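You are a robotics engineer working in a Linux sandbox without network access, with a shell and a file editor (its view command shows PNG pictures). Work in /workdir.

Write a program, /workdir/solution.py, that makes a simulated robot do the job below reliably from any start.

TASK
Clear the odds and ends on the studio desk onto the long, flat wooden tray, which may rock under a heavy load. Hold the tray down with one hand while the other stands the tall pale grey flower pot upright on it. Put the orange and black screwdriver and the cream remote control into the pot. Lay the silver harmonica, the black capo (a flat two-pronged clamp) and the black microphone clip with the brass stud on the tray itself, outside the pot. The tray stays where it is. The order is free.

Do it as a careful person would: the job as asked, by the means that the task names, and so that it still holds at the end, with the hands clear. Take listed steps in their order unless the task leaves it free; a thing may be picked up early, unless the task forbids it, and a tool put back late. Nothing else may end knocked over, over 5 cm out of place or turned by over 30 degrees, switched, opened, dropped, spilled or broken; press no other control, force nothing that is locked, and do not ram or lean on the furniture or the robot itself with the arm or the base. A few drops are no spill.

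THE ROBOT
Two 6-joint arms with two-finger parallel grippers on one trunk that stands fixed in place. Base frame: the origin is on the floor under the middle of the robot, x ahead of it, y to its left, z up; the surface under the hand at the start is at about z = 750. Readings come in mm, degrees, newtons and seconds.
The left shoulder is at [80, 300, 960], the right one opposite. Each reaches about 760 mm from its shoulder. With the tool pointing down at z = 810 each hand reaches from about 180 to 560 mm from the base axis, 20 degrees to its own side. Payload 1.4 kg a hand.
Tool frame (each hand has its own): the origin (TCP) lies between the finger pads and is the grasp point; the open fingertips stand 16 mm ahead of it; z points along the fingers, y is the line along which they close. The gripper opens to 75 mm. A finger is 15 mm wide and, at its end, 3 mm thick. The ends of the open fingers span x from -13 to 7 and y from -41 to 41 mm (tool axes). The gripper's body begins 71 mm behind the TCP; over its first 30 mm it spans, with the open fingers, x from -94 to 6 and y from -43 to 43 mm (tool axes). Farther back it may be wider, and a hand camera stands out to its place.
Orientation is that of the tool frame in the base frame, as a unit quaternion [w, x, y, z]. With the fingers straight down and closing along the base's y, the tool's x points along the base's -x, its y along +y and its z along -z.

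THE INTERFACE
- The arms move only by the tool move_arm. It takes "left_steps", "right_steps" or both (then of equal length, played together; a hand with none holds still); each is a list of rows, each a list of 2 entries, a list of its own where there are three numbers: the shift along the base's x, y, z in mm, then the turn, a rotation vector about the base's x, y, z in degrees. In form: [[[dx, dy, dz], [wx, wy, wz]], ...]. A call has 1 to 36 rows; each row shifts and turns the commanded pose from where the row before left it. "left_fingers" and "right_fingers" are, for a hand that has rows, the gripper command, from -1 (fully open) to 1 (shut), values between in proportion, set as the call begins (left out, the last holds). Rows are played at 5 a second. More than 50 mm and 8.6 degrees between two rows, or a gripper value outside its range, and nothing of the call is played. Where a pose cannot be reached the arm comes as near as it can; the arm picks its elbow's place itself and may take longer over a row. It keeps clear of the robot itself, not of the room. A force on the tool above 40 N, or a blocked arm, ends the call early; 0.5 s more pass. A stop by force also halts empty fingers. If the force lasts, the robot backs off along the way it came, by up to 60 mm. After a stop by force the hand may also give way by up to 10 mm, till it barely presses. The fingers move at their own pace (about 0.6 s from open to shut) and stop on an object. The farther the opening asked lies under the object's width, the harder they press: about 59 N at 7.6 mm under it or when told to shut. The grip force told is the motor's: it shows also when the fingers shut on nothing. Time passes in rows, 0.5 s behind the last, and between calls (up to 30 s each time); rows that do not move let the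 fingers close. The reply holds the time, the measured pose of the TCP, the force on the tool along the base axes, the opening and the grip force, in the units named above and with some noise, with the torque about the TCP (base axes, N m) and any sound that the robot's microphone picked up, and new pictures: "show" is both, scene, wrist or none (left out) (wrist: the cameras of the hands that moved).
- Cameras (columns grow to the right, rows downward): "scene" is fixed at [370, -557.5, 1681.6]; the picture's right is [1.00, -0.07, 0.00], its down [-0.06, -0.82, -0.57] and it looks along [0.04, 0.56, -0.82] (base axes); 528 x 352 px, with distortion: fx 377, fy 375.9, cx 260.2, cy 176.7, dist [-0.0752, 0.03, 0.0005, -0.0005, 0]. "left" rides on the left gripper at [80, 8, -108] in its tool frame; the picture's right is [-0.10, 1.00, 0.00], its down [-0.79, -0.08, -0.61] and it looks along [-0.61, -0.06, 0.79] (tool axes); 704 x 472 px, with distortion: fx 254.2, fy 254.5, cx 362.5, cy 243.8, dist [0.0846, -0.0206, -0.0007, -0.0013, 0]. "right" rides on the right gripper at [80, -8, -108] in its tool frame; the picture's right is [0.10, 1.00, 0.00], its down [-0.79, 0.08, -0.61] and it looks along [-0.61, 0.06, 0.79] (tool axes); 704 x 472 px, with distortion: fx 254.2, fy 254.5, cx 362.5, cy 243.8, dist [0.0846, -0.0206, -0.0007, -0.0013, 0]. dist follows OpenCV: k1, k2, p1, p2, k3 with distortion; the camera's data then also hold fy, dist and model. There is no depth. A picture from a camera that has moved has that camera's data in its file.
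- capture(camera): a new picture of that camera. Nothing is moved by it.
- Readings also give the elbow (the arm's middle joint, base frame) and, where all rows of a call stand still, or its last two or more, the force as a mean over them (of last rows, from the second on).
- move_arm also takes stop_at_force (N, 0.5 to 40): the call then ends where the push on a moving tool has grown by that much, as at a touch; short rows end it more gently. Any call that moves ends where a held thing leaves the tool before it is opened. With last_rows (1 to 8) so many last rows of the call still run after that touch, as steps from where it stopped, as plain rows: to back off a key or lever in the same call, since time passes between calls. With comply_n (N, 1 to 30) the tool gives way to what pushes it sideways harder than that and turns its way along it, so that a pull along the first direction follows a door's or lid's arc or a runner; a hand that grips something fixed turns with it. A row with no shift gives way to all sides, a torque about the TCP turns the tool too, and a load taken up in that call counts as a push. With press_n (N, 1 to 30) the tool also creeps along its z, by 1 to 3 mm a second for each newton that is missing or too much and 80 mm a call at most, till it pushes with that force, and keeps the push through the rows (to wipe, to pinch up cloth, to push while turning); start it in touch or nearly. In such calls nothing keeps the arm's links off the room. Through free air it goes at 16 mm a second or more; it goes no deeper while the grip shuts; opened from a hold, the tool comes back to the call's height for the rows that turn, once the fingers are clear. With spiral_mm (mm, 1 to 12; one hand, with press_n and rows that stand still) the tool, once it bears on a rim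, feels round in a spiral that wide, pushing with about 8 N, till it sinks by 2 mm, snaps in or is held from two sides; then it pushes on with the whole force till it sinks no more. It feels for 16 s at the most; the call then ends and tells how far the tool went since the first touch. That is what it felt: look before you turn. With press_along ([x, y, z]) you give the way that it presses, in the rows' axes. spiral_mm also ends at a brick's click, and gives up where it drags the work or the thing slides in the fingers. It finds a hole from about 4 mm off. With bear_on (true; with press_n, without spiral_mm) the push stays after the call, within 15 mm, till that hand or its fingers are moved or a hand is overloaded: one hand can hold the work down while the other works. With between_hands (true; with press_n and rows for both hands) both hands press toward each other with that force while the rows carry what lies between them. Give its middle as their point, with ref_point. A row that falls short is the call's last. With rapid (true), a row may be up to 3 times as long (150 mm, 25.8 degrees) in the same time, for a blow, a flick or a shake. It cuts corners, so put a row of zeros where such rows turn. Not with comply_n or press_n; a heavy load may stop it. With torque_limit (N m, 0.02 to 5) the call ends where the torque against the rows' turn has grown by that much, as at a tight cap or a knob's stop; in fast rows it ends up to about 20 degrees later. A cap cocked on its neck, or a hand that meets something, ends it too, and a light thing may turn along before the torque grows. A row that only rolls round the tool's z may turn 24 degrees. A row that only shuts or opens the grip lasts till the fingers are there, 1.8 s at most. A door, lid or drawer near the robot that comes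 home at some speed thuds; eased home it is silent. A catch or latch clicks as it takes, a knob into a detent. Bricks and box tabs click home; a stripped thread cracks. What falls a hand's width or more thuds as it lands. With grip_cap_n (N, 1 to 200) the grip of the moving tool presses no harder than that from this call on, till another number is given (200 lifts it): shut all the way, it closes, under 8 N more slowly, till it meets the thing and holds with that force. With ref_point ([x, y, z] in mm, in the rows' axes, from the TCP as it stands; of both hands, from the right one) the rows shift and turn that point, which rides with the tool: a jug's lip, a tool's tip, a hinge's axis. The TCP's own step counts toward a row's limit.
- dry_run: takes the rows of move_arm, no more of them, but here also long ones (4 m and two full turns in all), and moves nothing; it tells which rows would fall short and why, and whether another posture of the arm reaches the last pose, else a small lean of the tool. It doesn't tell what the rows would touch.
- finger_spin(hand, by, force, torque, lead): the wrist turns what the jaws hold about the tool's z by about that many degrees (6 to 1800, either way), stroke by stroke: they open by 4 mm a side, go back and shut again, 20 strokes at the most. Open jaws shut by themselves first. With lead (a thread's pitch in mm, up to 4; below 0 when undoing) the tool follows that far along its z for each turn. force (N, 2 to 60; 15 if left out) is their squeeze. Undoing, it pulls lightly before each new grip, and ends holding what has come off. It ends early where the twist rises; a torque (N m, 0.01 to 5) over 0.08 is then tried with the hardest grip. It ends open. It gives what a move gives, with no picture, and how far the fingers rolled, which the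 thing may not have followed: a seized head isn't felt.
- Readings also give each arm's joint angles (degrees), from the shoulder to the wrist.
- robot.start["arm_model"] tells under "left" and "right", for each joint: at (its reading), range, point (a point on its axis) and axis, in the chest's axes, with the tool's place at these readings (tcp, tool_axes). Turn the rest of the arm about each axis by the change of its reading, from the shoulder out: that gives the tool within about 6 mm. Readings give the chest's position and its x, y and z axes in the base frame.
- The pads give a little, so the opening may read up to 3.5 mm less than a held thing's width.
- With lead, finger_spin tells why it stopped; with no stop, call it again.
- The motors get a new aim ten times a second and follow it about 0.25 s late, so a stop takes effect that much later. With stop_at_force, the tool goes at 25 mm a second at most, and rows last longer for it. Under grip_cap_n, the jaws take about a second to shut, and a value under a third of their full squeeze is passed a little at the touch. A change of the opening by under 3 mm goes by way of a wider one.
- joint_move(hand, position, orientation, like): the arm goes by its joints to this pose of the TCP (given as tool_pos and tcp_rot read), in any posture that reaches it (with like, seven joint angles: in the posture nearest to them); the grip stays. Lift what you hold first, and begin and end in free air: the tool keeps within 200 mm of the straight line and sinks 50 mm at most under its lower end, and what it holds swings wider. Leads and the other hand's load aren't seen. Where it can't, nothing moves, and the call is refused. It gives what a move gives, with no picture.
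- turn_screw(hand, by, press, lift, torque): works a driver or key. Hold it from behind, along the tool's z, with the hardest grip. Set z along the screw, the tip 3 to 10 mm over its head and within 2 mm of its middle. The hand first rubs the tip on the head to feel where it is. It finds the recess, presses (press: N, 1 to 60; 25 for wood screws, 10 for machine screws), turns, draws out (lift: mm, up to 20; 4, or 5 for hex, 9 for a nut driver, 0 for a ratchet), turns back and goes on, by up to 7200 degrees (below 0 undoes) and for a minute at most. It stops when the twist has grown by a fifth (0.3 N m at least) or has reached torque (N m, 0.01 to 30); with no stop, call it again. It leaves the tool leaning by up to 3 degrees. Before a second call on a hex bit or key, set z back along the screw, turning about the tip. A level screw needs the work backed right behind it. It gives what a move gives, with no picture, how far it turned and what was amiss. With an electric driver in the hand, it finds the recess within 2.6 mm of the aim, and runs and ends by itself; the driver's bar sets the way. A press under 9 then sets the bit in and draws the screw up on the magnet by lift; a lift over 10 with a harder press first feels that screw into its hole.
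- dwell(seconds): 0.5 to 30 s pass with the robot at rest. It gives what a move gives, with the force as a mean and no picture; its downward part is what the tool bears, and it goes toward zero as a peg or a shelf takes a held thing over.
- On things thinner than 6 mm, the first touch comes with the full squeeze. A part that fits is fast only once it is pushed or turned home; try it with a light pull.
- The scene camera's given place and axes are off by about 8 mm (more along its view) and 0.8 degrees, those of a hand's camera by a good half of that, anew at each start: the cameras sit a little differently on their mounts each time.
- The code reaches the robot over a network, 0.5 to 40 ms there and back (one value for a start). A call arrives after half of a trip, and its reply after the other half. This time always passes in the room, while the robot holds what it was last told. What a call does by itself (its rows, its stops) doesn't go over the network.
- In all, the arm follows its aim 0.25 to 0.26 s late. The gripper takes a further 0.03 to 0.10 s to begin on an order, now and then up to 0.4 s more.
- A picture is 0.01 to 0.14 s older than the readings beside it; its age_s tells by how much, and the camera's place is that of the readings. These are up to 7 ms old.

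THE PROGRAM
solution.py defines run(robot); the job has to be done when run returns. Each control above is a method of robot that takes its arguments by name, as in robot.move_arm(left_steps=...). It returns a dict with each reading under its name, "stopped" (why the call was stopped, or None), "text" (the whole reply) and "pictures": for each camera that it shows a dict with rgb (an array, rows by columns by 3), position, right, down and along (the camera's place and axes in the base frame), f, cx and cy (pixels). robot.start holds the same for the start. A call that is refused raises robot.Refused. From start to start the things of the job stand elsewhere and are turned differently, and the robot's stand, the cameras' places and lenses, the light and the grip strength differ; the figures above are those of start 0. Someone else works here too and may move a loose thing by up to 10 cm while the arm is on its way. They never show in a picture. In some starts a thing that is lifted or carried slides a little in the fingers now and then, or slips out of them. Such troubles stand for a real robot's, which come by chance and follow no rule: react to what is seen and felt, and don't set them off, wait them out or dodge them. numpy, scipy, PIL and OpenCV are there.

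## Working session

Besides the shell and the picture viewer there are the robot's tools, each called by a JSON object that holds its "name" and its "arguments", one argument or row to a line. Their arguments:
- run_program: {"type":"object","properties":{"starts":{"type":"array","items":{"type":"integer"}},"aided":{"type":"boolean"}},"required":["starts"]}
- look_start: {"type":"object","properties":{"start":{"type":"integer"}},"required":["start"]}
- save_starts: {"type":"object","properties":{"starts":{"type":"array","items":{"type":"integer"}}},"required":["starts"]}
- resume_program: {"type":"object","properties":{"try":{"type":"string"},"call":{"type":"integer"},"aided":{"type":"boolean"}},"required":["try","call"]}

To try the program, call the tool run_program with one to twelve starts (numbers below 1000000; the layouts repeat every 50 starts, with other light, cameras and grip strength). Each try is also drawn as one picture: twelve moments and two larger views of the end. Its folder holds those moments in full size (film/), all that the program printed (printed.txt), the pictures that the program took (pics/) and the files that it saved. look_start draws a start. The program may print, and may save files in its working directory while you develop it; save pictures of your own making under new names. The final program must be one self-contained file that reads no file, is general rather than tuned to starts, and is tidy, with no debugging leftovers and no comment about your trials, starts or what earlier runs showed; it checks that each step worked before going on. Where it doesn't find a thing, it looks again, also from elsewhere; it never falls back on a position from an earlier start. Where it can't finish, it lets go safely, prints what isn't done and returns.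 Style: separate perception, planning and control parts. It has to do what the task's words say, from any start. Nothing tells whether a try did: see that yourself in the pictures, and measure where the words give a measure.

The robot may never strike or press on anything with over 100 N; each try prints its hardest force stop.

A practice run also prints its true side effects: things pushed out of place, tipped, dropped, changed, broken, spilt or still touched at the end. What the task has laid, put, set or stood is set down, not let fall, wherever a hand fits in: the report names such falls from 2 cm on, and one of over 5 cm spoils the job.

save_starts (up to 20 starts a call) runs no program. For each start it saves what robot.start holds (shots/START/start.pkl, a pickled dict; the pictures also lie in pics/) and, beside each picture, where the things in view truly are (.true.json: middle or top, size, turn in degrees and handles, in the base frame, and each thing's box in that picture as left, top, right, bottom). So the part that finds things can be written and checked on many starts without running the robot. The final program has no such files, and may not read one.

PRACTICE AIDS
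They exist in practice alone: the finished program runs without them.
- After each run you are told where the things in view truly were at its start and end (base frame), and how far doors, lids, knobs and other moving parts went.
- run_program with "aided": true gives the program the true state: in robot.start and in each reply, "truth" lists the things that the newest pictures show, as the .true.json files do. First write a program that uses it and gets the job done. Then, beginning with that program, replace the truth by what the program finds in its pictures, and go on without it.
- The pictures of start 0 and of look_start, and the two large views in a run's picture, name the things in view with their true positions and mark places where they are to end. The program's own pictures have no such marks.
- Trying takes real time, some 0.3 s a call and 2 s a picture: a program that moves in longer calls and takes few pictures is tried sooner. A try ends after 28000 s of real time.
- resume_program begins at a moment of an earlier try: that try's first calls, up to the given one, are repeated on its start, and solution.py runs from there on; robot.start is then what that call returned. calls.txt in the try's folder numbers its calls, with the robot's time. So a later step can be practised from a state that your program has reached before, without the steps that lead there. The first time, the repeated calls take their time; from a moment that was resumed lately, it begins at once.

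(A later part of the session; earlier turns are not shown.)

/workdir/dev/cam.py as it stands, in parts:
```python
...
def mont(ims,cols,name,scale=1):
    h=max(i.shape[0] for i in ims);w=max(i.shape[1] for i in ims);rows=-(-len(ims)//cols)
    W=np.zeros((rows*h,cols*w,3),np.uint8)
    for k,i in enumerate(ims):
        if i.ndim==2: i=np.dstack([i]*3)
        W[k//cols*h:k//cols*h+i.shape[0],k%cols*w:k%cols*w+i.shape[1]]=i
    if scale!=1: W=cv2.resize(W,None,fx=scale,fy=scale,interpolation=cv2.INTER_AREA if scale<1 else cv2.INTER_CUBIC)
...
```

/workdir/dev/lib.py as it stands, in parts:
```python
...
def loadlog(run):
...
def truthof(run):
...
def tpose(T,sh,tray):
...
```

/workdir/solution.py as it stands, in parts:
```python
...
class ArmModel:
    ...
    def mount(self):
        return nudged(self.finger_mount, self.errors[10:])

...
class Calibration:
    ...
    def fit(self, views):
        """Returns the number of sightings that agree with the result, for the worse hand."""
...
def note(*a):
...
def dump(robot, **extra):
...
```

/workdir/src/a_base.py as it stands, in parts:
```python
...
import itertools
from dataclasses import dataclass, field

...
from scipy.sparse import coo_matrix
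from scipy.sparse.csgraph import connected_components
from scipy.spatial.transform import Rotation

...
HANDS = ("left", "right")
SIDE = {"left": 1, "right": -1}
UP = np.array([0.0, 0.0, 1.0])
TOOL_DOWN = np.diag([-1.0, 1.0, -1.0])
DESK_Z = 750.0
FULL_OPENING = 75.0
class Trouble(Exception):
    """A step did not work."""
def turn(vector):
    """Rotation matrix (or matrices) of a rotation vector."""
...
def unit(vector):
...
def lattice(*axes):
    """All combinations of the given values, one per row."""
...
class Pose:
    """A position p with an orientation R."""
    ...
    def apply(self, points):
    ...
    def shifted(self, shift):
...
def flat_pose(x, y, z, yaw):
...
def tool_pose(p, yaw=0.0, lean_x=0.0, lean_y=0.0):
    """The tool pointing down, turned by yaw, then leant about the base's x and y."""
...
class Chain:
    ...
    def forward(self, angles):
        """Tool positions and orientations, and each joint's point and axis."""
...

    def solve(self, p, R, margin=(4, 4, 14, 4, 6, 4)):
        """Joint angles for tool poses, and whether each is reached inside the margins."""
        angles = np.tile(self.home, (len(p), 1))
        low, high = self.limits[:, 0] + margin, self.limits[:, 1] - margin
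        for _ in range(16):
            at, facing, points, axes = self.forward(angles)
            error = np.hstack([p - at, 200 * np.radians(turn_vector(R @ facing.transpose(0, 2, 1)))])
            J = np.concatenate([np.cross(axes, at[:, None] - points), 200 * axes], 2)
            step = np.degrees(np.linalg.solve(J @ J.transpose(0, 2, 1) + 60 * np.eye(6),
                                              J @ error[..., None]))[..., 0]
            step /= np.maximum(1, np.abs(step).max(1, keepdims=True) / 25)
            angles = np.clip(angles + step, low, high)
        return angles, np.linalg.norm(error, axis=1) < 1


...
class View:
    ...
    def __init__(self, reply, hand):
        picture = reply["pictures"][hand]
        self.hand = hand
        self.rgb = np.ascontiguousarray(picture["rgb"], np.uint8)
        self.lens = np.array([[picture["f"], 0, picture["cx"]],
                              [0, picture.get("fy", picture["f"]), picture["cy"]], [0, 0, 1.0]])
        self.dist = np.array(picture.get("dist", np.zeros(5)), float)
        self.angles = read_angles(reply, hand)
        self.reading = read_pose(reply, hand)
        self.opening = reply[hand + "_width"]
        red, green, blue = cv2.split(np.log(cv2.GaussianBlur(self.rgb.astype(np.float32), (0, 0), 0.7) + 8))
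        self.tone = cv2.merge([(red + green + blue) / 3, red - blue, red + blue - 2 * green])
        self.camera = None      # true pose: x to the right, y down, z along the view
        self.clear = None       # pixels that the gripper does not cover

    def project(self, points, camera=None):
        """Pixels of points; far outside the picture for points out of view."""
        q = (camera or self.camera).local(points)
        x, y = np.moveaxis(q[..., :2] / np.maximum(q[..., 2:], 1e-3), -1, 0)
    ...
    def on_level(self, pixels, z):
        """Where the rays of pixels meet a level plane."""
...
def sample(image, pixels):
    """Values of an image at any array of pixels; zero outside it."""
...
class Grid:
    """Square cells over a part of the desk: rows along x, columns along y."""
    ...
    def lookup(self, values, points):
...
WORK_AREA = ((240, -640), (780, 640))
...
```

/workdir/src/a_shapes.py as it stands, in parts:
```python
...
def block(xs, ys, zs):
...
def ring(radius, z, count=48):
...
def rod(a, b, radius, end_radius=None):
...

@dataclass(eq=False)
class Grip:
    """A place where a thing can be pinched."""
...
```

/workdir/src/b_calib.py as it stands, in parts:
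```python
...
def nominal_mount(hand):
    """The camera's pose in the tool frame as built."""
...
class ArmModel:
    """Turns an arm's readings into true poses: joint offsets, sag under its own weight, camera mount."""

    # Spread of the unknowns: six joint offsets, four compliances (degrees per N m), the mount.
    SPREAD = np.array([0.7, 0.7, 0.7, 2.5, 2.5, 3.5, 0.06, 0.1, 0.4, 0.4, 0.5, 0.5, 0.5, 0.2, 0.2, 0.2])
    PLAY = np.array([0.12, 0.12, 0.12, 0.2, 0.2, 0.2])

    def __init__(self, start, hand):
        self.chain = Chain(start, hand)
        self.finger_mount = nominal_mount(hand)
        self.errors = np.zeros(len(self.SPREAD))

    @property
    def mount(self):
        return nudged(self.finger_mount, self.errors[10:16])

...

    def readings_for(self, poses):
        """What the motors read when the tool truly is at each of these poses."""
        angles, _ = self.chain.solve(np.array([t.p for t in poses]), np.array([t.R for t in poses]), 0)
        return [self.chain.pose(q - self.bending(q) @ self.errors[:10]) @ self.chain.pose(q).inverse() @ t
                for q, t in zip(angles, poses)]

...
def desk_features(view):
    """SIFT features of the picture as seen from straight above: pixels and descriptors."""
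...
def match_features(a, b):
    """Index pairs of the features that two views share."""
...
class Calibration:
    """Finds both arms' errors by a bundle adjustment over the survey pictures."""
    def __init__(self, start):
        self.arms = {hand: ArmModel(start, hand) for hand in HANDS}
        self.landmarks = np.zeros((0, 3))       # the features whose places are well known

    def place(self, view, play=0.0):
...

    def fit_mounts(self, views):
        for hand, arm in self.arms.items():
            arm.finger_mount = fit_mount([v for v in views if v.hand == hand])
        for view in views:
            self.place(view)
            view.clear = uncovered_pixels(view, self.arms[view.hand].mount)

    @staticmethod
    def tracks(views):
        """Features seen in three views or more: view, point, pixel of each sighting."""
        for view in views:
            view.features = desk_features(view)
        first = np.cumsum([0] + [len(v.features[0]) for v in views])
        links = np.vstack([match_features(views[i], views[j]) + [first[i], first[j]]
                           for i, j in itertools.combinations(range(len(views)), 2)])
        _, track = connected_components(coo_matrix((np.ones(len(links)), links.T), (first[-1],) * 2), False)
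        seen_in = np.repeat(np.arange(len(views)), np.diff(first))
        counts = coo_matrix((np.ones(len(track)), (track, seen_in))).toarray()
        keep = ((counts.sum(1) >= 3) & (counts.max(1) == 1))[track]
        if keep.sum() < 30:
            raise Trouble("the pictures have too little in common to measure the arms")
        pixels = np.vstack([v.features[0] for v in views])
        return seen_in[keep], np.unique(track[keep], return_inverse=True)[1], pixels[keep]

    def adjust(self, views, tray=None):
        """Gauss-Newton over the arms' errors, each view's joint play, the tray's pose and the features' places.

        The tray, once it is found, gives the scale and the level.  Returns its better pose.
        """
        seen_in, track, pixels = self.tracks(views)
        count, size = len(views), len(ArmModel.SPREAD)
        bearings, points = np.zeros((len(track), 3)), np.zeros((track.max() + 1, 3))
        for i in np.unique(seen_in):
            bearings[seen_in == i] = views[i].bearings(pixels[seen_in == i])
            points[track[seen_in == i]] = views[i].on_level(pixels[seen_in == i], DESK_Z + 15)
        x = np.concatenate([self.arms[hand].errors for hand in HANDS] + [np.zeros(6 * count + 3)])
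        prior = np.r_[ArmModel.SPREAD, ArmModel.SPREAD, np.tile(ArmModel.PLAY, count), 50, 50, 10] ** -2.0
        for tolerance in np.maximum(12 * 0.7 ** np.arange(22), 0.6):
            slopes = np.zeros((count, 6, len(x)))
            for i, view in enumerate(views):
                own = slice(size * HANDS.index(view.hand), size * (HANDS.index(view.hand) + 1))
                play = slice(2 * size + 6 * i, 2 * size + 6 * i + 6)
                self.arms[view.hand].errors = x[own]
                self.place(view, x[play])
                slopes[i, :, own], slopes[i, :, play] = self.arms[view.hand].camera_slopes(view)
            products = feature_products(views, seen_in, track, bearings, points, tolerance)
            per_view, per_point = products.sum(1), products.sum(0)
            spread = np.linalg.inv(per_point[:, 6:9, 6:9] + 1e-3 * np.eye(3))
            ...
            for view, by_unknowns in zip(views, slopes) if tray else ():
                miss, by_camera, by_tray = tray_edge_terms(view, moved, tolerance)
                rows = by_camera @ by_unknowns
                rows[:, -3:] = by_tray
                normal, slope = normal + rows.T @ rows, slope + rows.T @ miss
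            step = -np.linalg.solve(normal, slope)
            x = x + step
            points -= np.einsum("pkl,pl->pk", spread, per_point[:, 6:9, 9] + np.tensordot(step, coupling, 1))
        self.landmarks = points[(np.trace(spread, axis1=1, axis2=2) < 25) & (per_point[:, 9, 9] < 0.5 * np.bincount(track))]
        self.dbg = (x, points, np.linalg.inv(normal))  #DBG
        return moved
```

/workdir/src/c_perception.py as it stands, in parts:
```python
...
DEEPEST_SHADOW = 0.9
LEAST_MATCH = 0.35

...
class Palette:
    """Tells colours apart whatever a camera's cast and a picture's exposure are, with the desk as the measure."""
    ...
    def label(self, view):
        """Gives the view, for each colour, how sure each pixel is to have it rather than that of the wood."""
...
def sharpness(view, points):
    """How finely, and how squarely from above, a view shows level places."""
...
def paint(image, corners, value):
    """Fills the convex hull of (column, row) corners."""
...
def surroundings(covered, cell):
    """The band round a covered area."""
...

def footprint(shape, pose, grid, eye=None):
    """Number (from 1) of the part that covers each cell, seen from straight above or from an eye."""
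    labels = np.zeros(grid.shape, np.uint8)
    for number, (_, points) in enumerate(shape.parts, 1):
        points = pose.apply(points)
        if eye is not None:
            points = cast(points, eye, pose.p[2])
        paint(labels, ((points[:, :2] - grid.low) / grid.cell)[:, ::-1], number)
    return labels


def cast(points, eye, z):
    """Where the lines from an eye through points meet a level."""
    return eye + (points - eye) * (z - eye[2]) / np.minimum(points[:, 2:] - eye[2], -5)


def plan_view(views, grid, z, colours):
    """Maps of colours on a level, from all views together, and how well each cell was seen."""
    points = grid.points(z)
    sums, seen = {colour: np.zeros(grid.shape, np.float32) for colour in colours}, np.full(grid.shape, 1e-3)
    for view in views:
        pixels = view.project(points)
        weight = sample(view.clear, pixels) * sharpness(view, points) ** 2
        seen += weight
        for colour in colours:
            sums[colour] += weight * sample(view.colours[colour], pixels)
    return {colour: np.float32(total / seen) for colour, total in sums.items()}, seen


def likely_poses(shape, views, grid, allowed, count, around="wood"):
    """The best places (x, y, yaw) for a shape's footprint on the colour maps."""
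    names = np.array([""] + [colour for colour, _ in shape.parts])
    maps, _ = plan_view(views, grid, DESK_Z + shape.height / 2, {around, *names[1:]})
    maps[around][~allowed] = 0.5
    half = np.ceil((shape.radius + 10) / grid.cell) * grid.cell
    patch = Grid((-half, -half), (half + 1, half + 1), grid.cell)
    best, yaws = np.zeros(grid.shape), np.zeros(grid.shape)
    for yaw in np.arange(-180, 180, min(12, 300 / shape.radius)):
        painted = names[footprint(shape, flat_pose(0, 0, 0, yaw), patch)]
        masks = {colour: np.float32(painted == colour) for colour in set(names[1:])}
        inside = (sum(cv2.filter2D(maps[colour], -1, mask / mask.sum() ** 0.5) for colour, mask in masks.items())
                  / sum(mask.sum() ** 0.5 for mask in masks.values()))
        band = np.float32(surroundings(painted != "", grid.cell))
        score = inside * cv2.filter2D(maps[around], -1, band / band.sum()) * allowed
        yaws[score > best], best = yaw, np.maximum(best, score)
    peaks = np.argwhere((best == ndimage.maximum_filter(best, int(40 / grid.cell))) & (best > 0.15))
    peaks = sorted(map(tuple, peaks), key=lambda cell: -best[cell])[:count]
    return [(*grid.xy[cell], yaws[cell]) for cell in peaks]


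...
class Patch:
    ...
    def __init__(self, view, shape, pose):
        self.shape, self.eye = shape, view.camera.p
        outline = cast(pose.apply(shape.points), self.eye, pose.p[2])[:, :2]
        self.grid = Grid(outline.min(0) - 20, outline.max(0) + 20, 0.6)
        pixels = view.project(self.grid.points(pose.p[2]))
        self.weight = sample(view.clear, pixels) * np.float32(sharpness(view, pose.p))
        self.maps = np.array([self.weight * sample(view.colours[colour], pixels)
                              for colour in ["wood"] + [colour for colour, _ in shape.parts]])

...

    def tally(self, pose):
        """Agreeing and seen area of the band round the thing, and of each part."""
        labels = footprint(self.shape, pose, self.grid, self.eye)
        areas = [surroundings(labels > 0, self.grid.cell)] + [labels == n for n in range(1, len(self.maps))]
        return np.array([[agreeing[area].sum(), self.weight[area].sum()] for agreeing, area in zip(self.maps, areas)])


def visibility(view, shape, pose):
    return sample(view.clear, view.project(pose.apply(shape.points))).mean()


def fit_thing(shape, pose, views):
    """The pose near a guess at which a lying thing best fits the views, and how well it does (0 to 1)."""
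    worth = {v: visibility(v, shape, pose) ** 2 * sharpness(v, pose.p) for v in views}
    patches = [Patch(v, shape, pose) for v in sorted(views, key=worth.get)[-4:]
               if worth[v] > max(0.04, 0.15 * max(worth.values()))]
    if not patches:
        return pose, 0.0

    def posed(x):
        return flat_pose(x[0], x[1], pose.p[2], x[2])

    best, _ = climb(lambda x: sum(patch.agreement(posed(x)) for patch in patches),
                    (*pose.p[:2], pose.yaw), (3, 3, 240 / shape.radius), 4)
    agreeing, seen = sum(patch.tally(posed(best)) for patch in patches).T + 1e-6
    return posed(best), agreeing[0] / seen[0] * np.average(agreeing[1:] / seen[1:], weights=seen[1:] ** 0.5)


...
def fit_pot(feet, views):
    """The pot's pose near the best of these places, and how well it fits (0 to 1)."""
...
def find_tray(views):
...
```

```bash
cd /workdir; python - <<'E'
s=open('src/a_base.py').read()
s=s.replace("from scipy.sparse.csgraph import connected_components\n","from scipy.sparse.csgraph import connected_components, dijkstra\nfrom scipy.spatial import ConvexHull\n")
s=s.replace('''    def solve(self, p, R, margin=(4, 4, 14, 4, 6, 4)):
        """Joint angles for tool poses, and whether each is reached inside the margins."""
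        angles = np.tile(self.home, (len(p), 1))
        low, high = self.limits[:, 0] + margin, self.limits[:, 1] - margin
''','''    def solve(self, poses, margin=0.0, offsets=0.0):
        """Joint angles for tool poses, and whether each is reached with a margin to the joints' limits."""
        p, R = np.array([pose.p for pose in poses]), np.array([pose.R for pose in poses])
        angles = np.tile(self.home, (len(p), 1))
        low, high = self.limits[:, 0] + offsets + margin, self.limits[:, 1] + offsets - margin
''')
s=s.replace('''        self.clear = None       # pixels that the gripper does not cover
''','''        self.clear = None       # pixels that the gripper does not cover
        self.features = None    # spots that other views may show too
        self.colours = None     # for each named colour, how sure each pixel is to have it
        self.of_desk = None     # clear pixels that show the desk or what lies on it
''')
open('src/a_base.py','w').write(s)

s=open('src/b_calib.py').read()
s=s.replace('''        angles, _ = self.chain.solve(np.array([t.p for t in poses]), np.array([t.R for t in poses]), 0)
''','''        angles, _ = self.chain.solve(poses, offsets=self.errors[:6])
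''')
s=s.replace('''    def readings_for(self''','''    def postures(self, poses):
        """True joint angles for true poses, and whether the arm reaches each with ease."""
        return self.chain.solve(poses, self.LIMIT_MARGIN, self.errors[:6])

    def readings_for(self''')
s=s.replace('''    PLAY = np.array([0.12, 0.12, 0.12, 0.2, 0.2, 0.2])
''','''    PLAY = np.array([0.12, 0.1, 0.1, 0.2, 0.2, 0.2])
    LIMIT_MARGIN = np.array([4, 4, 12, 3, 6, 3])
''')
s=s.replace("self.errors[10:16]","self.errors[10:]")
s=s.replace('''        self.landmarks = np.zeros((0, 3))       # the features whose places are well known
''','''        self.matches = {}
''')
s=s[:s.index("        self.landmarks = points")]+s[s.index("        self.dbg = (x"):]
old=s[s.index("    @staticmethod\n    def tracks"):s.index("        _, track = connected")]
s=s.replace(old,'''    def tracks(self, views):
        """Features seen in three views or more: view, point, pixel of each sighting."""
        fresh = [view for view in views if view.features is None]
        for view in fresh:
            view.features = desk_features(view)
        self.matches = {(a, b): match_features(a, b) if a in fresh or b in fresh else self.matches[a, b]
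                        for a, b in itertools.combinations(views, 2)}
        first = np.cumsum([0] + [len(v.features[0]) for v in views])
        links = np.vstack([pairs + first[[views.index(a), views.index(b)]] for (a, b), pairs in self.matches.items()])
''')
s=s.replace("def adjust(self, views, tray=None):","def adjust(self, views, tray=None, settled=False):")
s=s.replace('''        The tray, once it is found, gives the scale and the level.  Returns its better pose.
''','''        The tray, once it is found, gives the scale and the level.  Returns its better pose,
        unless that is settled.
''')
s=s.replace('''        prior = np.r_[ArmModel.SPREAD, ArmModel.SPREAD, np.tile(ArmModel.PLAY, count), 50, 50, 10] ** -2.0
        for tolerance in np.maximum(12 * 0.7 ** np.arange(22), 0.6):
''','''        prior = np.r_[ArmModel.SPREAD, ArmModel.SPREAD, np.tile(ArmModel.PLAY, count),
                      np.full(3, 0.01 if settled else 50)] ** -2.0
        for tolerance in np.maximum(12 * 0.7 ** np.arange(*((2, 12) if settled else (0, 20))), 0.6):
''')
open('src/b_calib.py','w').write(s)

s=open('src/a_shapes.py').read()
s=s[:s.index("@dataclass(eq=False)\nclass Grip")]+'''def trough(x, radius, half_length):
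    """The slats of a round trough that lies along y, open at the top."""
    rim = [(x + r * np.sin(a), radius - r * np.cos(a)) for a in np.radians(np.linspace(-135, 135, 10))
           for r in (radius + 0.7, radius - 2.5)]
    return [np.array([(u, y, z) for u, z in rim[i:i + 4] for y in (-half_length, half_length)])
            for i in range(0, len(rim) - 2, 2)]


@dataclass(eq=False)
class Grip:
    """A place where a thing can be pinched."""
    at: tuple               # the point between the pads
    across: float           # direction in which the fingers close
    width: float
    openings: tuple         # the most forgiving one first
    bite: tuple             # how far the fingertips must, and should, reach past that point
    most_roll: int = 0      # how far the line between the fingertips may slope
    cost: float = 0.0


@dataclass(eq=False)
class Shape:
    name: str
    parts: list             # colour and corner points of each
    grips: list = field(default_factory=list)

    def __post_init__(self):
        self.points = np.vstack([points for _, points in self.parts])
        self.height = self.points[:, 2].max()
        self.radius = np.hypot(*self.points[:, :2].T).max()
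        self.faces = [np.unique(ConvexHull(points).equations.round(4), axis=0) for _, points in self.parts]


TRAY_BED, TRAY_STRIP = 8.0, 14.0
BED_LOW, BED_HIGH = np.array([-220, -53]), np.array([220, 75])
TRAY = Shape("tray", [("tray", block([-220, 220], [-75, 75], [0, TRAY_BED])),
                      ("tray", block([-220, 220], [-75, -53], [0, TRAY_STRIP]))])

POT_HEIGHT, POT_WALL, POT_FLOOR = 185.0, 6.0, 9.0
POT_LEVELS, POT_RADII = [0, 25, 100, POT_HEIGHT], [52, 62, 67, 73]
POT = Shape("flower pot", [("pale", np.vstack([ring(r, z, 20) for r, z in zip(POT_RADII, POT_LEVELS)]))],
            [Grip(turn(bearing * UP) @ (68.5, 0, POT_HEIGHT - 24), bearing, 6.5, (40,), (10, 10))
             for bearing in range(0, 360, 20)])

SCREWDRIVER = Shape("screwdriver",
                    [("silver", rod((0, 0, 15), (50, 0, 14.5), 3)),
                     ("silver", rod((50, 0, 14.5), (100, 0, 14), 3)),
                     ("orange", np.vstack([rod((-103, 0, 16), (-98, 0, 16), 8, 15),
                                           rod((-98, 0, 16), (-88, 0, 16), 15, 16.5)])),
                     ("orange", rod((-24, 0, 15), (-1, 0, 15), 14.5)),
                     ("black", np.vstack([rod((-88, 0, 16), (-55, 0, 16), 16.5),
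                                          rod((-55, 0, 16), (-25, 0, 15), 16.5, 13.5)]))],
                    [Grip((-68, 0, 16), 90, 32, (54, 46), (5, 12), 25)])

REMOTE = Shape("remote control", [("cream", block([-55, 0, 55], [-17, 17], [1, 10]))],
               [Grip((x, 0, 5.5), 90, 33.5, (54, 48, 43), (4, 5.5)) for x in (-40, 40)])

HARMONICA = Shape("harmonica", [("silver", np.vstack([block([-51, 0, 51], [-14, 14], [6, 15]),
                                                      block([-49, 49], [-11, 11], [1, 20])]))],
                  [Grip((x, 0, 10.5), 90, 27, (48, 42, 37), (3, 8), 10, abs(x) / 15) for x in (0, -15, 15, -30, 30)])

CLIP = Shape("microphone clip",
             [("brass", rod((10, 0, 17), (25.5, 0, 17), 7))] + [("black", slat) for slat in trough(-8.5, 17, 27.5)],
             [Grip((0, 0, 17), 0, 51, (70, 63), (3, 10), 15),
              Grip((6, 0, 15), 90, 55, (73, 66), (3, 10), 15, 1.0),
              Grip((-23, 0, 15), 90, 55, (73, 66), (3, 10), 15, 2.5),
              Grip((-8.5, -19, 17), 0, 34, (52, 45), (5, 10), 20, 2.0),
              Grip((-8.5, 19, 17), 0, 34, (52, 45), (5, 10), 20, 2.0)])

CAPO = Shape("capo",
             [("black", rod((-29.5, -24, 6), (-29.5, 25, 6), 5.5)),
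              ("black", np.vstack([rod((-30, 20.5, 6), (36, 20.5, 6), 5.5), block([-25, 36], [9], [1, 11])])),
              ("black", rod((-28, -5, 6), (31, -19, 6), 4.5)),
              ("silver", rod((-29, -5, 11), (-29, -5, 12), 6.5))],
             [Grip((-29.5, -22, 6), 0, 11, (28, 23), (4, 6), 5),
              Grip((0, 4, 6), 90, 44, (62, 56), (3, 6), 5, 0.5),
              Grip((12, 17.5, 6), 90, 17, (30,), (3, 6), 10, 1.5)])

FOR_TRAY, FOR_POT = (HARMONICA, CLIP, CAPO), (SCREWDRIVER, REMOTE)
'''
open('src/a_shapes.py','w').write(s)

s=open('src/c_perception.py').read()
old=s[s.index("def footprint"):s.index("def cast")]
s=s.replace(old,'''def footprint(shape, pose, grid, eye=None):
    """Number (from 1) of the part that covers each cell, seen from an eye or else from high above."""
    eye = pose.p + 1e5 * UP if eye is None else eye
    parts = [pose.apply(points) for _, points in shape.parts]
    labels = np.zeros(grid.shape, np.uint8)
    for i in np.argsort([-np.linalg.norm(points.mean(0) - eye) for points in parts]):
        paint(labels, ((cast(parts[i], eye, pose.p[2])[:, :2] - grid.low) / grid.cell)[:, ::-1], int(i) + 1)
    return labels


def silhouette(view, shape, pose):
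    """Mask of the pixels that a thing covers in a view, and a few more."""
    mask = np.zeros(view.clear.shape, np.uint8)
    for _, points in shape.parts:
        inside = np.vstack([points, (points + points.mean(0)) / 2])
        pixels = view.project(pose.apply(inside))
        if (pixels[:, 0] > -900).sum() > 2:
            paint(mask, pixels[pixels[:, 0] > -900], 1)
    return cv2.dilate(mask, np.ones((7, 7), np.uint8))


''')
old=s[s.index("def plan_view"):s.index("    half = np.ceil(")]
s=s.replace(old,'''def plan_view(masks, grid, z, colours):
    """Maps of colours on a level, from the masked pixels of all views together, and how well each cell was seen."""
    points = grid.points(z)
    sums, seen = {colour: np.zeros(grid.shape, np.float32) for colour in colours}, np.full(grid.shape, 1e-3)
    for view, mask in masks.items():
        pixels = view.project(points)
        weight = sample(mask, pixels) * sharpness(view, points) ** 2
        seen += weight
        for colour in colours:
            sums[colour] += weight * sample(view.colours[colour], pixels)
    return {colour: np.float32(total / seen) for colour, total in sums.items()}, seen


def likely_poses(shape, views, grid, allowed, count, around="wood"):
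    """The best places (x, y, yaw) for a shape's footprint on the colour maps."""
    names = np.array([""] + [colour for colour, _ in shape.parts])
    maps, _ = plan_view({v: v.clear for v in views}, grid, DESK_Z + shape.height / 2, {around, *names[1:]})
    for colour, values in maps.items():
        values[~allowed] = 0.7 if colour == around else 0.2
''')
s=s.replace('''        self.weight = sample(view.clear, pixels) * np.float32(sharpness(view, pose.p))''','''        self.weight = sample(view.of_desk, pixels) * np.float32(sharpness(view, pose.p))''')
s=s.replace('''    return sample(view.clear, view.project(pose.apply(shape.points))).mean()''','''    return sample(view.of_desk, view.project(pose.apply(shape.points))).mean()''')
s=s.replace('''    agreeing, seen = sum(patch.tally(posed(best)) for patch in patches).T + 1e-6
    return posed(best), agreeing[0] / seen[0] * np.average(agreeing[1:] / seen[1:], weights=seen[1:] ** 0.5)
''','''    agreeing, seen = (sum(patch.tally(posed(best)) for patch in patches) + (0, 1e-6)).T
    shown = min(1.0, 2 * max(visibility(v, shape, posed(best)) for v in views))
    return posed(best), shown * agreeing[0] / seen[0] * np.average(agreeing[1:] / seen[1:], weights=seen[1:] ** 0.5)
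''')
s=s.replace('''        """Agreeing and seen area of the band round the thing, and of each part."""
        labels = footprint(self.shape, pose, self.grid, self.eye)
        areas = [surroundings(labels > 0, self.grid.cell)] + [labels == n for n in range(1, len(self.maps))]
''','''        """Agreeing and seen area of the band round the thing, and of each of its colours."""
        labels = self.painted(pose)
        areas = [surroundings(labels > 0, self.grid.cell)] + [labels == n for n in range(1, len(self.maps))]
''')
old=s[s.index("        self.maps = np.array("):s.index("    def tally")]
s=s.replace(old,'''        names = ["wood"] + [colour for colour, _ in shape.parts]
        colours = list(dict.fromkeys(names))
        self.colour_of_part = np.array([colours.index(name) for name in names])
        self.maps = np.array([self.weight * sample(view.colours[colour], pixels) for colour in colours])

    def painted(self, pose):
        return self.colour_of_part[footprint(self.shape, pose, self.grid, self.eye)]

    def agreement(self, pose):
        return np.take_along_axis(self.maps, self.painted(pose)[None], 0).sum()

''')
s+='''

def find_front_edge(views, tray):
    """The desk's front edge as a pose on it, with x pointing onto the desk."""
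    grid = Grid(tray.p[:2] - (190, 450), tray.p[:2] + (-40, 450), 1.5)
    desk = plan_view({v: v.clear for v in views}, grid, DESK_Z, ["desk"])[0]["desk"]
    line = block([-3, 3], np.arange(-440, 440, 4), [0]).reshape(2, -1, 3)

    def contrast(edge):
        off, on = grid.lookup(desk, edge.apply(line)).mean(1)
        return on - off

    return max((flat_pose(tray.p[0] - back, tray.p[1], DESK_Z, yaw)
                for back, yaw in lattice(np.arange(60, 160, 1.5), np.arange(-4, 4.1, 0.2))), key=contrast)


def signed_distance(mask, cell):
    """Distance to a masked area, below zero inside it."""
    outside, inside = (cv2.distanceTransform(np.uint8(m), cv2.DIST_L2, 5) for m in (~mask, mask))
    return (outside - inside + np.where(mask, 0.5, -0.5)) * cell


class Scene:
    """What is known of the desk: the tray, where the things are, and the gear that is in the way."""

    def __init__(self, calibration, views):
        self.calibration, self.survey, self.close_ups = calibration, views, []
        calibration.fit_mounts(views)
        calibration.adjust(views)
        self.palette = Palette(views)
        for view in views:
            self.palette.label(view)
            view.features = None
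        self.tray = calibration.adjust(views, find_tray(views))
        self.front_edge = find_front_edge(views, self.tray)
        self.grid = Grid(*WORK_AREA, 2)
        self.poses = {}
        for shape in (POT, SCREWDRIVER, REMOTE, HARMONICA, CAPO, CLIP):
            self.find(shape, views)
        self.map_gear(views)

    def level_at(self, xy):
        on_tray = (abs(self.tray.local([*xy, DESK_Z])[:2]) < BED_HIGH).all()
        return DESK_Z + TRAY_BED * on_tray

    def on_desk(self, points):
        return self.front_edge.local(points)[..., 0] > 2

    def on_tray(self, shape):
        """Whether all that a thing rests on is over the tray."""
        if shape not in self.poses:
            return False
        points = self.tray.local(self.poses[shape].apply(ring(POT_RADII[0] - 5, 0) if shape is POT else shape.points))
        return ((points[:, :2] > (BED_LOW if shape is POT else -BED_HIGH)) & (points[:, :2] < BED_HIGH)).all()

    def learn_from(self, view):
        """Makes the arms' models right for the posture in which a close view was taken."""
        self.close_ups = self.close_ups[-7:] + [view]
        self.calibration.adjust(self.survey + self.close_ups, self.tray, settled=True)

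    def prepare(self, view):
        if view.colours is None:
            self.palette.label(view)
        rows, columns = view.clear.shape
        pixels = lattice(np.arange(1.5, rows, 4), np.arange(1.5, columns, 4))[:, ::-1]
        depth = self.front_edge.local(view.on_level(pixels, DESK_Z))[:, 0].reshape(len(range(2, rows, 4)), -1)
        view.of_desk = view.clear * (cv2.resize(depth, (columns, rows)) > 2)
        if POT in self.poses:
            view.of_desk *= 1 - silhouette(view, POT, self.poses[POT])

    def check(self, shape, views):
        """Whether the views show a thing about where it is thought to be; its pose is then brought up to date."""
        for view in views:
            self.prepare(view)
        known = self.poses[shape]
        if shape is POT:
            feet = Grid(known.p[:2] - 24, known.p[:2] + 25, 3).points(self.level_at(known.p[:2]))
            return self.accept(shape, *fit_pot(feet.reshape(-1, 3), views))
        return self.accept(shape, *fit_thing(shape, known, views))

    def find(self, shape, views, area=WORK_AREA):
        """Whether the views show a thing anywhere in an area; its pose is then brought up to date."""
        self.poses.pop(shape, None)
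        for view in views:
            self.prepare(view)
        grid = Grid(*area, 5 if shape is POT else 2)
        allowed = self.on_desk(grid.points(DESK_Z))
        if shape is POT:
            return self.accept(shape, *fit_pot(grid.points(DESK_Z + TRAY_BED / 2)[allowed], views))
        for other, pose in self.poses.items():
            allowed &= footprint(other, pose, grid) == 0
        fits = [fit_thing(shape, flat_pose(x, y, self.level_at((x, y)), yaw), views)
                for x, y, yaw in likely_poses(shape, views, grid, allowed, 4)]
        fits = [fit for fit in fits if grid.lookup(allowed, fit[0].p)]
        note("   fits", [(p.p[:2].round(), round(p.yaw), round(float(q), 2)) for p, q in fits])  #DBG
        return bool(fits) and self.accept(shape, *max(fits, key=lambda fit: fit[1]))

    def accept(self, shape, pose, match):
        seen(self, shape, pose, match)  #DBG
        if match > LEAST_MATCH:
            self.poses[shape] = pose
        return match > LEAST_MATCH

    def map_gear(self, views):
        """Maps the distance to the gear and to the leads: all that is not bare desk, the tray or one of the things."""
        masks = {}
        for view in views:
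            masks[view] = view.of_desk.copy()
            for shape, pose in self.poses.items():
                masks[view] *= 1 - silhouette(view, shape, pose)
        maps, seen = plan_view(masks, self.grid, DESK_Z + 2, ["desk", "tray"])
        by_tray = signed_distance(footprint(TRAY, self.tray, self.grid) > 0, self.grid.cell) < 8
        taken = maps["desk"] + np.where(by_tray, 1, 0.25) * maps["tray"] < 0.3
        taken = taken[tuple(ndimage.distance_transform_edt(seen < 0.02, return_distances=False, return_indices=True))]
        taken &= self.front_edge.local(self.grid.points(DESK_Z))[..., 0] > 8
        for shape, pose in self.poses.items():
            taken &= signed_distance(footprint(shape, pose, self.grid) > 0, self.grid.cell) > 3
        bulky = ndimage.binary_opening(taken, np.ones((5, 5)))
        pieces, _ = ndimage.label(taken, np.ones((3, 3)))
        self.gear_distance = signed_distance(bulky, self.grid.cell)
        self.lead_distance = signed_distance(taken & (np.bincount(pieces.ravel())[pieces] > 25), self.grid.cell)
'''
s=s.replace("LEAST_MATCH = 0.35","LEAST_MATCH = 0.45")
open('src/c_perception.py','w').write(s)
E
cat > src/d_planning.py <<'E'


# =============================================================================
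# Planning
# =============================================================================

HOVER = 55.0
TIP_MARGIN = 3.0
FINGERTIP = np.array([[7, 0, 15], [5.5, 0, 16.3], [-6.5, 0, 15], [-13, 0, 7]])
FINGERTIP_THICKNESS = 3.2
RESTS = {hand: tool_pose((280, 290 * SIDE[hand], 960)) for hand in HANDS}
# The boom microphone hangs over the desk's right end, above the hand cameras' sight (tray frame).
BOOM, BOOM_RADIUS = np.linspace((435, -39, 338), (615, -3, 338), 7), 35.0
# The gear is this high at its edge and at most; the screens at the back rise beyond that.
GEAR_EDGE, GEAR_TOP, LEAD_TOP, SCREENS_FROM = 22.0, 42.0, 3.0, 190.0


def polyline(corners, spacing):
    return np.vstack([np.linspace(a, b, int(np.linalg.norm(np.subtract(b, a)) / spacing) + 2)[:-1]
                      for a, b in zip(corners, corners[1:])] + [corners[-1:]])


def both_fingers(points, opening):
    points = points + [0, opening / 2, 0]
    return np.vstack([points, points * [1, -1, 1]])


def fingertips(opening):
    return both_fingers(np.vstack([FINGERTIP, FINGERTIP + [0, FINGERTIP_THICKNESS, 0]]), opening)


def finger_edges(opening):
    pad = [(9, 0, -66), (7, 0, -12), *FINGERTIP, (-40, 0, -24), (-75, 0, -66)]
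    back = [(8, 23, -54), (7, 7, -12), *(FINGERTIP + [0, FINGERTIP_THICKNESS, 0]), (-40, 5, -24), (-40, 23, -70)]
    return both_fingers(np.vstack([polyline(pad, 8), polyline(back, 8)]), opening)


def hand_balls(hand, opening, load=()):
    """Middles (tool frame) and radii of balls that cover the hand and its load, with a margin."""
    body = [polyline([(6, 43, z), (-94, 43, z), (-94, -43, z), (6, -43, z), (6, 43, z)], 16) for z in (-68, -101)]
    edges = np.vstack([finger_edges(opening)] + body)
    margins = TIP_MARGIN + 0.07 * np.maximum(np.hypot(edges[:, 0], edges[:, 2] - 16) - 16, 0)
    camera_and_motor = np.array([(80, 8 * SIDE[hand], -108, 26), (55, 0, -122, 18), (25, 0, -135, 18),
                                 (-44, 0, -120, 50), (-44, 0, -160, 50)])
    load = np.reshape(load, (-1, 3))
    return (np.vstack([edges, camera_and_motor[:, :3], load]),
            np.r_[margins, camera_and_motor[:, 3], np.full(len(load), 9.0)])


def arm_balls(arm, angles, hand_model):
    """The balls of a hand and its arm in the base frame, for many postures."""
    p, R, joints, _ = arm.chain.forward(angles)
    links = np.concatenate([np.linspace(joints[:, 1], joints[:, 2], 4, axis=1)[:, 1:],
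                            np.linspace(joints[:, 2], joints[:, 3], 8, axis=1)[:, 1:], joints[:, 4:5]], 1)
    points, radii = hand_model
    return (np.concatenate([p[:, None] + points @ R.transpose(0, 2, 1), links], 1),
            np.r_[radii, np.full(links.shape[1], 56.0)])


def distance_to(shape, pose, points):
    """A lower bound of the distance from points to a thing."""
    local = pose.local(points)
    radius, z = np.hypot(local[..., 0], local[..., 1]), local[..., 2]
    if shape is POT:
        wall = abs(radius - np.interp(z, POT_LEVELS, POT_RADII) + POT_WALL / 2) - POT_WALL / 2
        return np.where(z > POT_HEIGHT, np.hypot(np.maximum(wall, 0), z - POT_HEIGHT), wall)
    distance = np.maximum(radius - shape.radius, z - shape.height)
    near = distance < 60
    distance[near] = np.min([(local[near] @ faces[:, :3].T + faces[:, 3]).max(1) for faces in shape.faces], 0)
    return distance


class Room:
    """The free space for one arm, with the things at given poses and the other arm in a given posture."""

    def __init__(self, scene, poses, hand, other_angles):
        other = HANDS[hand == "left"]
        self.scene, self.poses, self.hand, self.arm = scene, poses, hand, scene.calibration.arms[hand]
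        coarse = np.array([(0, 0, -5), (-30, 0, -50), (-44, 0, -90), (-44, 0, -150), (70, 0, -110)]), [45, 65, 75, 55, 35]
        points, self.other_radii = arm_balls(scene.calibration.arms[other], other_angles, coarse)
        self.other_points = points[0]

    def slack(self, points, radii):
        """How far each set of balls keeps from everything; below zero if it cuts into something."""
        scene, height = self.scene, points[..., 2] - DESK_Z
        gear, on_tray = scene.grid.lookup(scene.gear_distance, points), scene.tray.local(points)
        top = np.minimum(GEAR_EDGE + 0.7 * np.maximum(-gear, 0), GEAR_TOP)
        off_tray = (abs(on_tray[..., :2]) - BED_HIGH).max(-1)
        distances = [np.maximum(gear, height - top),
                     np.maximum(scene.grid.lookup(scene.lead_distance, points), height - LEAD_TOP),
                     np.maximum(gear, 0.65 * (height - GEAR_TOP - 1.15 * (on_tray[..., 1] - SCREENS_FROM))),
                     np.maximum(np.maximum(off_tray, on_tray[..., 1] - BED_LOW[1]), height - TRAY_STRIP),
                     np.maximum(abs(off_tray + 2) - 2, height - TRAY_BED)]
        distances += [distance_to(shape, pose, points) for shape, pose in self.poses.items()]
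        centres = np.vstack([scene.tray.apply(BOOM), self.other_points])
        for centre, radius in zip(centres, np.r_[np.full(len(BOOM), BOOM_RADIUS), self.other_radii + 10]):
            if (abs(points[..., 1] - centre[1]) < radius + 70).any():
                distances.append(np.sqrt(((points - centre) ** 2).sum(-1)) - radius)
        sunk = height - TRAY_BED * (off_tray < 0) < radii - TIP_MARGIN - 0.5
        return np.where(sunk, -1.0, np.min(distances, 0) - radii).min(-1)

    def slack_in(self, angles, opening, load=()):
        model = hand_balls(self.hand, opening, load)
        return np.concatenate([self.slack(*arm_balls(self.arm, angles[i:i + 400], model))
                               for i in range(0, len(angles), 400)])

    def judge(self, strokes, opening):
        """A cost for each row of poses that the empty hand passes; infinite if one is out of reach or blocked."""
        costs = np.zeros(len(strokes))
        for poses in zip(*strokes):
            alive = np.flatnonzero(costs < np.inf)
            if not len(alive):
                break
            angles, reached = self.arm.postures([poses[i] for i in alive])
            slack = np.full(len(alive), -1.0)
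            if reached.any():
                slack[reached] = self.slack_in(angles[reached], opening)
            stretch = np.maximum(45 - angles[:, 2], 0) / 20
            costs[alive] = np.maximum(costs[alive], np.where(slack < 0, np.inf, stretch ** 2 + 3 * np.exp(-abs(slack) / 3)))
        return costs

    def route(self, start, goal, opening, load=()):
        """Poses along a free way between two poses, by a road map whose roads are tested as they are needed."""
        ends, _ = self.arm.chain.solve([start, goal], offsets=self.arm.errors[:6])
        between = [self.arm.chain.pose(q) for q in np.linspace(*ends, 4)]
        vias = [Pose(place.p + shift, facing.R) for place in between for facing in between
                for shift in lattice([0, -70], [0, 80 * SIDE[self.hand]], [0, 35, 90, 170])]
        angles, reached = self.arm.postures(vias)
        nodes = np.vstack([ends, angles[reached]])
        slack = self.slack_in(nodes, opening, load)
        keep = np.r_[True, True, slack[2:] > 10]
        nodes, slack = nodes[keep], np.minimum(slack[keep], 10)
        places = self.arm.chain.forward(nodes)[0]
        lengths = np.maximum(np.linalg.norm(places[:, None] - places, axis=2), 3 * abs(nodes[:, None] - nodes).max(2))
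        over_edge = np.maximum(20 - self.scene.front_edge.local(places)[:, 0], 0) * (len(load) > 0)
        costs = lengths + 20 + 3 * (over_edge + over_edge[:, None])

        def free(a, b):
            gone = np.linspace(0, lengths[a, b], int(lengths[a, b] / 10) + 3)
            wanted = np.minimum(np.minimum(slack[a] + 0.1 * gone, slack[b] + 0.1 * gone[::-1]) - 2, 6)
            return (self.slack_in(np.linspace(nodes[a], nodes[b], len(gone)), opening, load) >= wanted).all()

        tested = set()
        for _ in range(1500):
            after = dijkstra(costs, indices=1, return_predecessors=True)[1]
            if after[0] < 0:
                break
            roads = [(0, after[0])]
            while roads[-1][1] != 1:
                roads.append((roads[-1][1], after[roads[-1][1]]))
            blocked = [road for road in roads if road not in tested and not free(*road)]
            tested.update(roads)
            for a, b in blocked:
                costs[a, b] = costs[b, a] = 0
            if not blocked:
                steps = np.vstack([np.linspace(nodes[a], nodes[b], int(lengths[a, b] / 19) + 2)[1:] for a, b in roads])
                return [self.arm.chain.pose(q) for q in steps[:-1]] + [goal]
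        raise Trouble(f"there is no free way for the {self.hand} hand")


@dataclass(eq=False)
class Grasp:
    hand: str
    grip: Grip
    opening: float
    on_thing: Pose          # the tool in the thing's frame
    retreat: np.ndarray     # the direction that the hand comes from, in the thing's frame
    cost: float

    def pose(self, thing_pose, back=0.0):
        return thing_pose @ self.on_thing.shifted(back * self.retreat)

    @property
    def release_opening(self):
        return min(self.opening, self.grip.width + max(12, 36 - self.grip.width))


@dataclass(eq=False)
class Delivery:
    """The hand comes straight down from above to where it lets go."""
    release: Pose
    rise: float
    cost: float

    @property
    def above(self):
        return self.release.shifted(self.rise * UP)


def grasps_on(shape, hand):
    """All ways to pinch a thing that lies free."""
    grasps = []
    for grip in shape.grips:
        for opening, flip, roll, pitch in lattice(grip.openings, (-90, 90), range(-grip.most_roll, grip.most_roll + 1, 5),
                                                  (-55, -50, -45, -40, -30, -20, -10, 0, 10, 20, 30)):
            frame = turn((grip.across + flip) * UP) @ turn([roll, 0, 0])
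            R, retreat = frame @ turn([0, pitch, 0]) @ TOOL_DOWN, frame[:, 2]
            if shape in FOR_POT and (R[0, 0] * grip.at[0] > 0 or pitch < -10):
                continue    # its far end has to be on the camera's side to hang down into the pot
            tips = (fingertips(opening) - [0, 0, 10]) @ R.T
            reach = -(tips @ retreat).min()
            bite = min(grip.bite[1], reach + (grip.at[2] + tips[:, 2].min()) / retreat[2])
            pose = Pose(grip.at + (reach - bite) * retreat - 10 * R[:, 2], R)
            if bite >= grip.bite[0] and distance_to(shape, Pose(), pose.apply(finger_edges(opening))).min() > 1:
                cost = (grip.cost + (grip.openings[0] - opening) / 5 + (roll / 12) ** 2 + (pitch / 35) ** 2
                        + (grip.bite[1] - bite) / 4)
                grasps.append(Grasp(hand, grip, opening, pose, retreat, cost))
    return grasps


def ways_into_pot(shape, grasp):
    """Tool poses (pot frame, pointing along x) that hold a thing as deep in the pot as can be, with rise and cost."""
    load = grasp.on_thing.local(shape.points)
    points, radii = hand_balls(grasp.hand, grasp.release_opening, load)
    ways = []
    for lean, ahead in lattice(range(35, 81, 5), range(-20, 41, 10)):
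        R = tool_pose((0, 0, 0), lean_y=-lean).R
        end = min(load @ R.T, key=lambda point: point[2])
        gaps = np.arange(POT_HEIGHT - POT_FLOOR + 20, 0, -4)
        places = np.c_[0 * gaps + ahead, 0 * gaps, POT_FLOOR + gaps - end[2]]
        slack = np.minimum.accumulate((distance_to(POT, Pose(), places[:, None] + points @ R.T) - radii).min(1))
        off_middle = abs(ahead + end[0]) / 25
        costs = np.where(slack > 0, (gaps / 18) ** 2 + 3 * np.exp(-abs(slack) / 4) + off_middle ** 2, np.inf)
        best = costs.argmin()
        if gaps[best] < 70:
            ways.append((Pose(places[best], R), gaps[0] - gaps[best], costs[best]))
    return sorted(ways, key=lambda way: way[2])[:8]


def cheapest(options, extra_costs, count):
    """The best few options, each with its extra cost added."""
    priced = [replace(option, cost=option.cost + extra) for option, extra in zip(options, extra_costs) if extra < np.inf]
    return sorted(priced, key=lambda option: option.cost)[:count]


class Planner:
    """Chooses grasps, places and viewpoints."""

    def __init__(self, scene):
        self.scene = scene
        self.grasps_on, self.ways_into_pot = cache(grasps_on), cache(ways_into_pot)

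    def room(self, hand, poses=None, without=None, other_pose=None):
        other = HANDS[hand == "left"]
        angles, _ = self.scene.calibration.arms[other].postures([other_pose or RESTS[other]])
        poses = {shape: pose for shape, pose in (poses or self.scene.poses).items() if shape is not without}
        return Room(self.scene, poses, hand, angles)

    def grasps(self, shape, hand, poses):
        room, found = self.room(hand, poses, without=shape), []
        for opening in {opening for grip in shape.grips for opening in grip.openings}:
            grasps = [grasp for grasp in self.grasps_on(shape, hand) if grasp.opening == opening]
            strokes = [[grasp.pose(poses[shape], back) for back in (0, HOVER, 12)] for grasp in grasps]
            costs = room.judge(strokes, opening)
            found += [(grasp.cost + cost, grasp) for grasp, cost in zip(grasps, costs) if cost < np.inf]
        return found

    def transfer(self, shape, poses=None, pot_place=None, surcharge=lambda grasp: 0):
        """Cost, grasp and delivery of the best way to take a thing where it belongs, or None."""
        poses, best = poses or self.scene.poses, None
        grasps = [(cost + surcharge(grasp), grasp) for hand in HANDS for cost, grasp in self.grasps(shape, hand, poses)]
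        for tries, (cost, grasp) in enumerate(sorted(grasps, key=lambda priced: priced[0])[:30]):
            if best and (tries >= 5 or cost > best[0]):
                break
            for delivery in self.deliveries(shape, grasp, poses, pot_place)[:1]:
                if not best or cost + delivery.cost < best[0]:
                    best = cost + delivery.cost, grasp, delivery
        return best

    def deliveries(self, shape, grasp, poses, pot_place=None):
        room = self.room(grasp.hand, poses, without=shape)
        if shape in FOR_POT:
            options = [Delivery(flat_pose(*poses[POT].p, heading) @ pose, rise, cost + (heading / 150) ** 2)
                       for pose, rise, cost in self.ways_into_pot(shape, grasp) for heading in range(-120, 121, 15)]
        elif shape is POT:
            options = [Delivery(grasp.pose(flat_pose(*pot_place, yaw)), 30, (yaw / 30) ** 2) for yaw in range(-60, 61, 10)]
        else:
            options = [Delivery(grasp.pose(pose), HOVER - TRAY_BED, cost)
                       for cost, pose in self.places_on_tray(shape, poses[shape], room)]
        strokes = [[option.release, option.release.shifted(max(option.rise, HOVER) * UP)] for option in options]
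        return cheapest(options, room.judge(strokes, grasp.release_opening), 5)

    def places_on_tray(self, shape, now, room):
        """Free poses on the tray's bed with their costs: the things gather at its left end to leave room for the pot."""
        tray = self.scene.tray
        spots = lattice(range(-190, 191, 15), range(-20, 51, 14), range(-90, 91, 15))
        poses = [flat_pose(*tray.apply([x, y, TRAY_BED]), now.yaw + spin) for x, y, spin in spots]
        points = np.array([pose.apply(shape.points) for pose in poses])
        local = tray.local(points)[..., :2]
        border = np.minimum(local - BED_LOW, BED_HIGH - local).min((1, 2))
        apart = np.full(len(poses), 100.0)
        for other, pose in room.poses.items():
            if self.scene.level_at(pose.p[:2]) > DESK_Z:
                outline = ConvexHull(pose.apply(other.points)[:, :2]).equations
                beyond = (points[..., :2] @ outline[:, :2].T + outline[:, 2]).min(1).max(1)
                apart = np.minimum(apart, beyond)
        costs = ((local[..., 0].max(1) + 220) / 50 + (spots[:, 2] / 90) ** 2
                 + 3 * np.exp(-abs(border - 10) / 6) + 3 * np.exp(-abs(apart - 10) / 6))
        return [(costs[i], poses[i]) for i in np.argsort(costs) if min(border[i], apart[i]) > 10][:400]

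    def pot_place(self, waiting):
        """Where on the tray the pot leaves the best ways for the things that are still waiting."""
        best_cost, best = np.inf, None
        for along in (100, 135, 60, 20, -30, -80, -130):
            place = self.scene.tray.apply([along, (BED_LOW[1] + BED_HIGH[1]) / 2 + 2, TRAY_BED])
            others = [pose.apply(shape.points) for shape, pose in self.scene.poses.items() if shape is not POT]
            if any(np.hypot(*(points - place)[:, :2].T).min() < POT_RADII[1] + 12 for points in others):
                continue
            own = self.transfer(POT, pot_place=place)
            if own:
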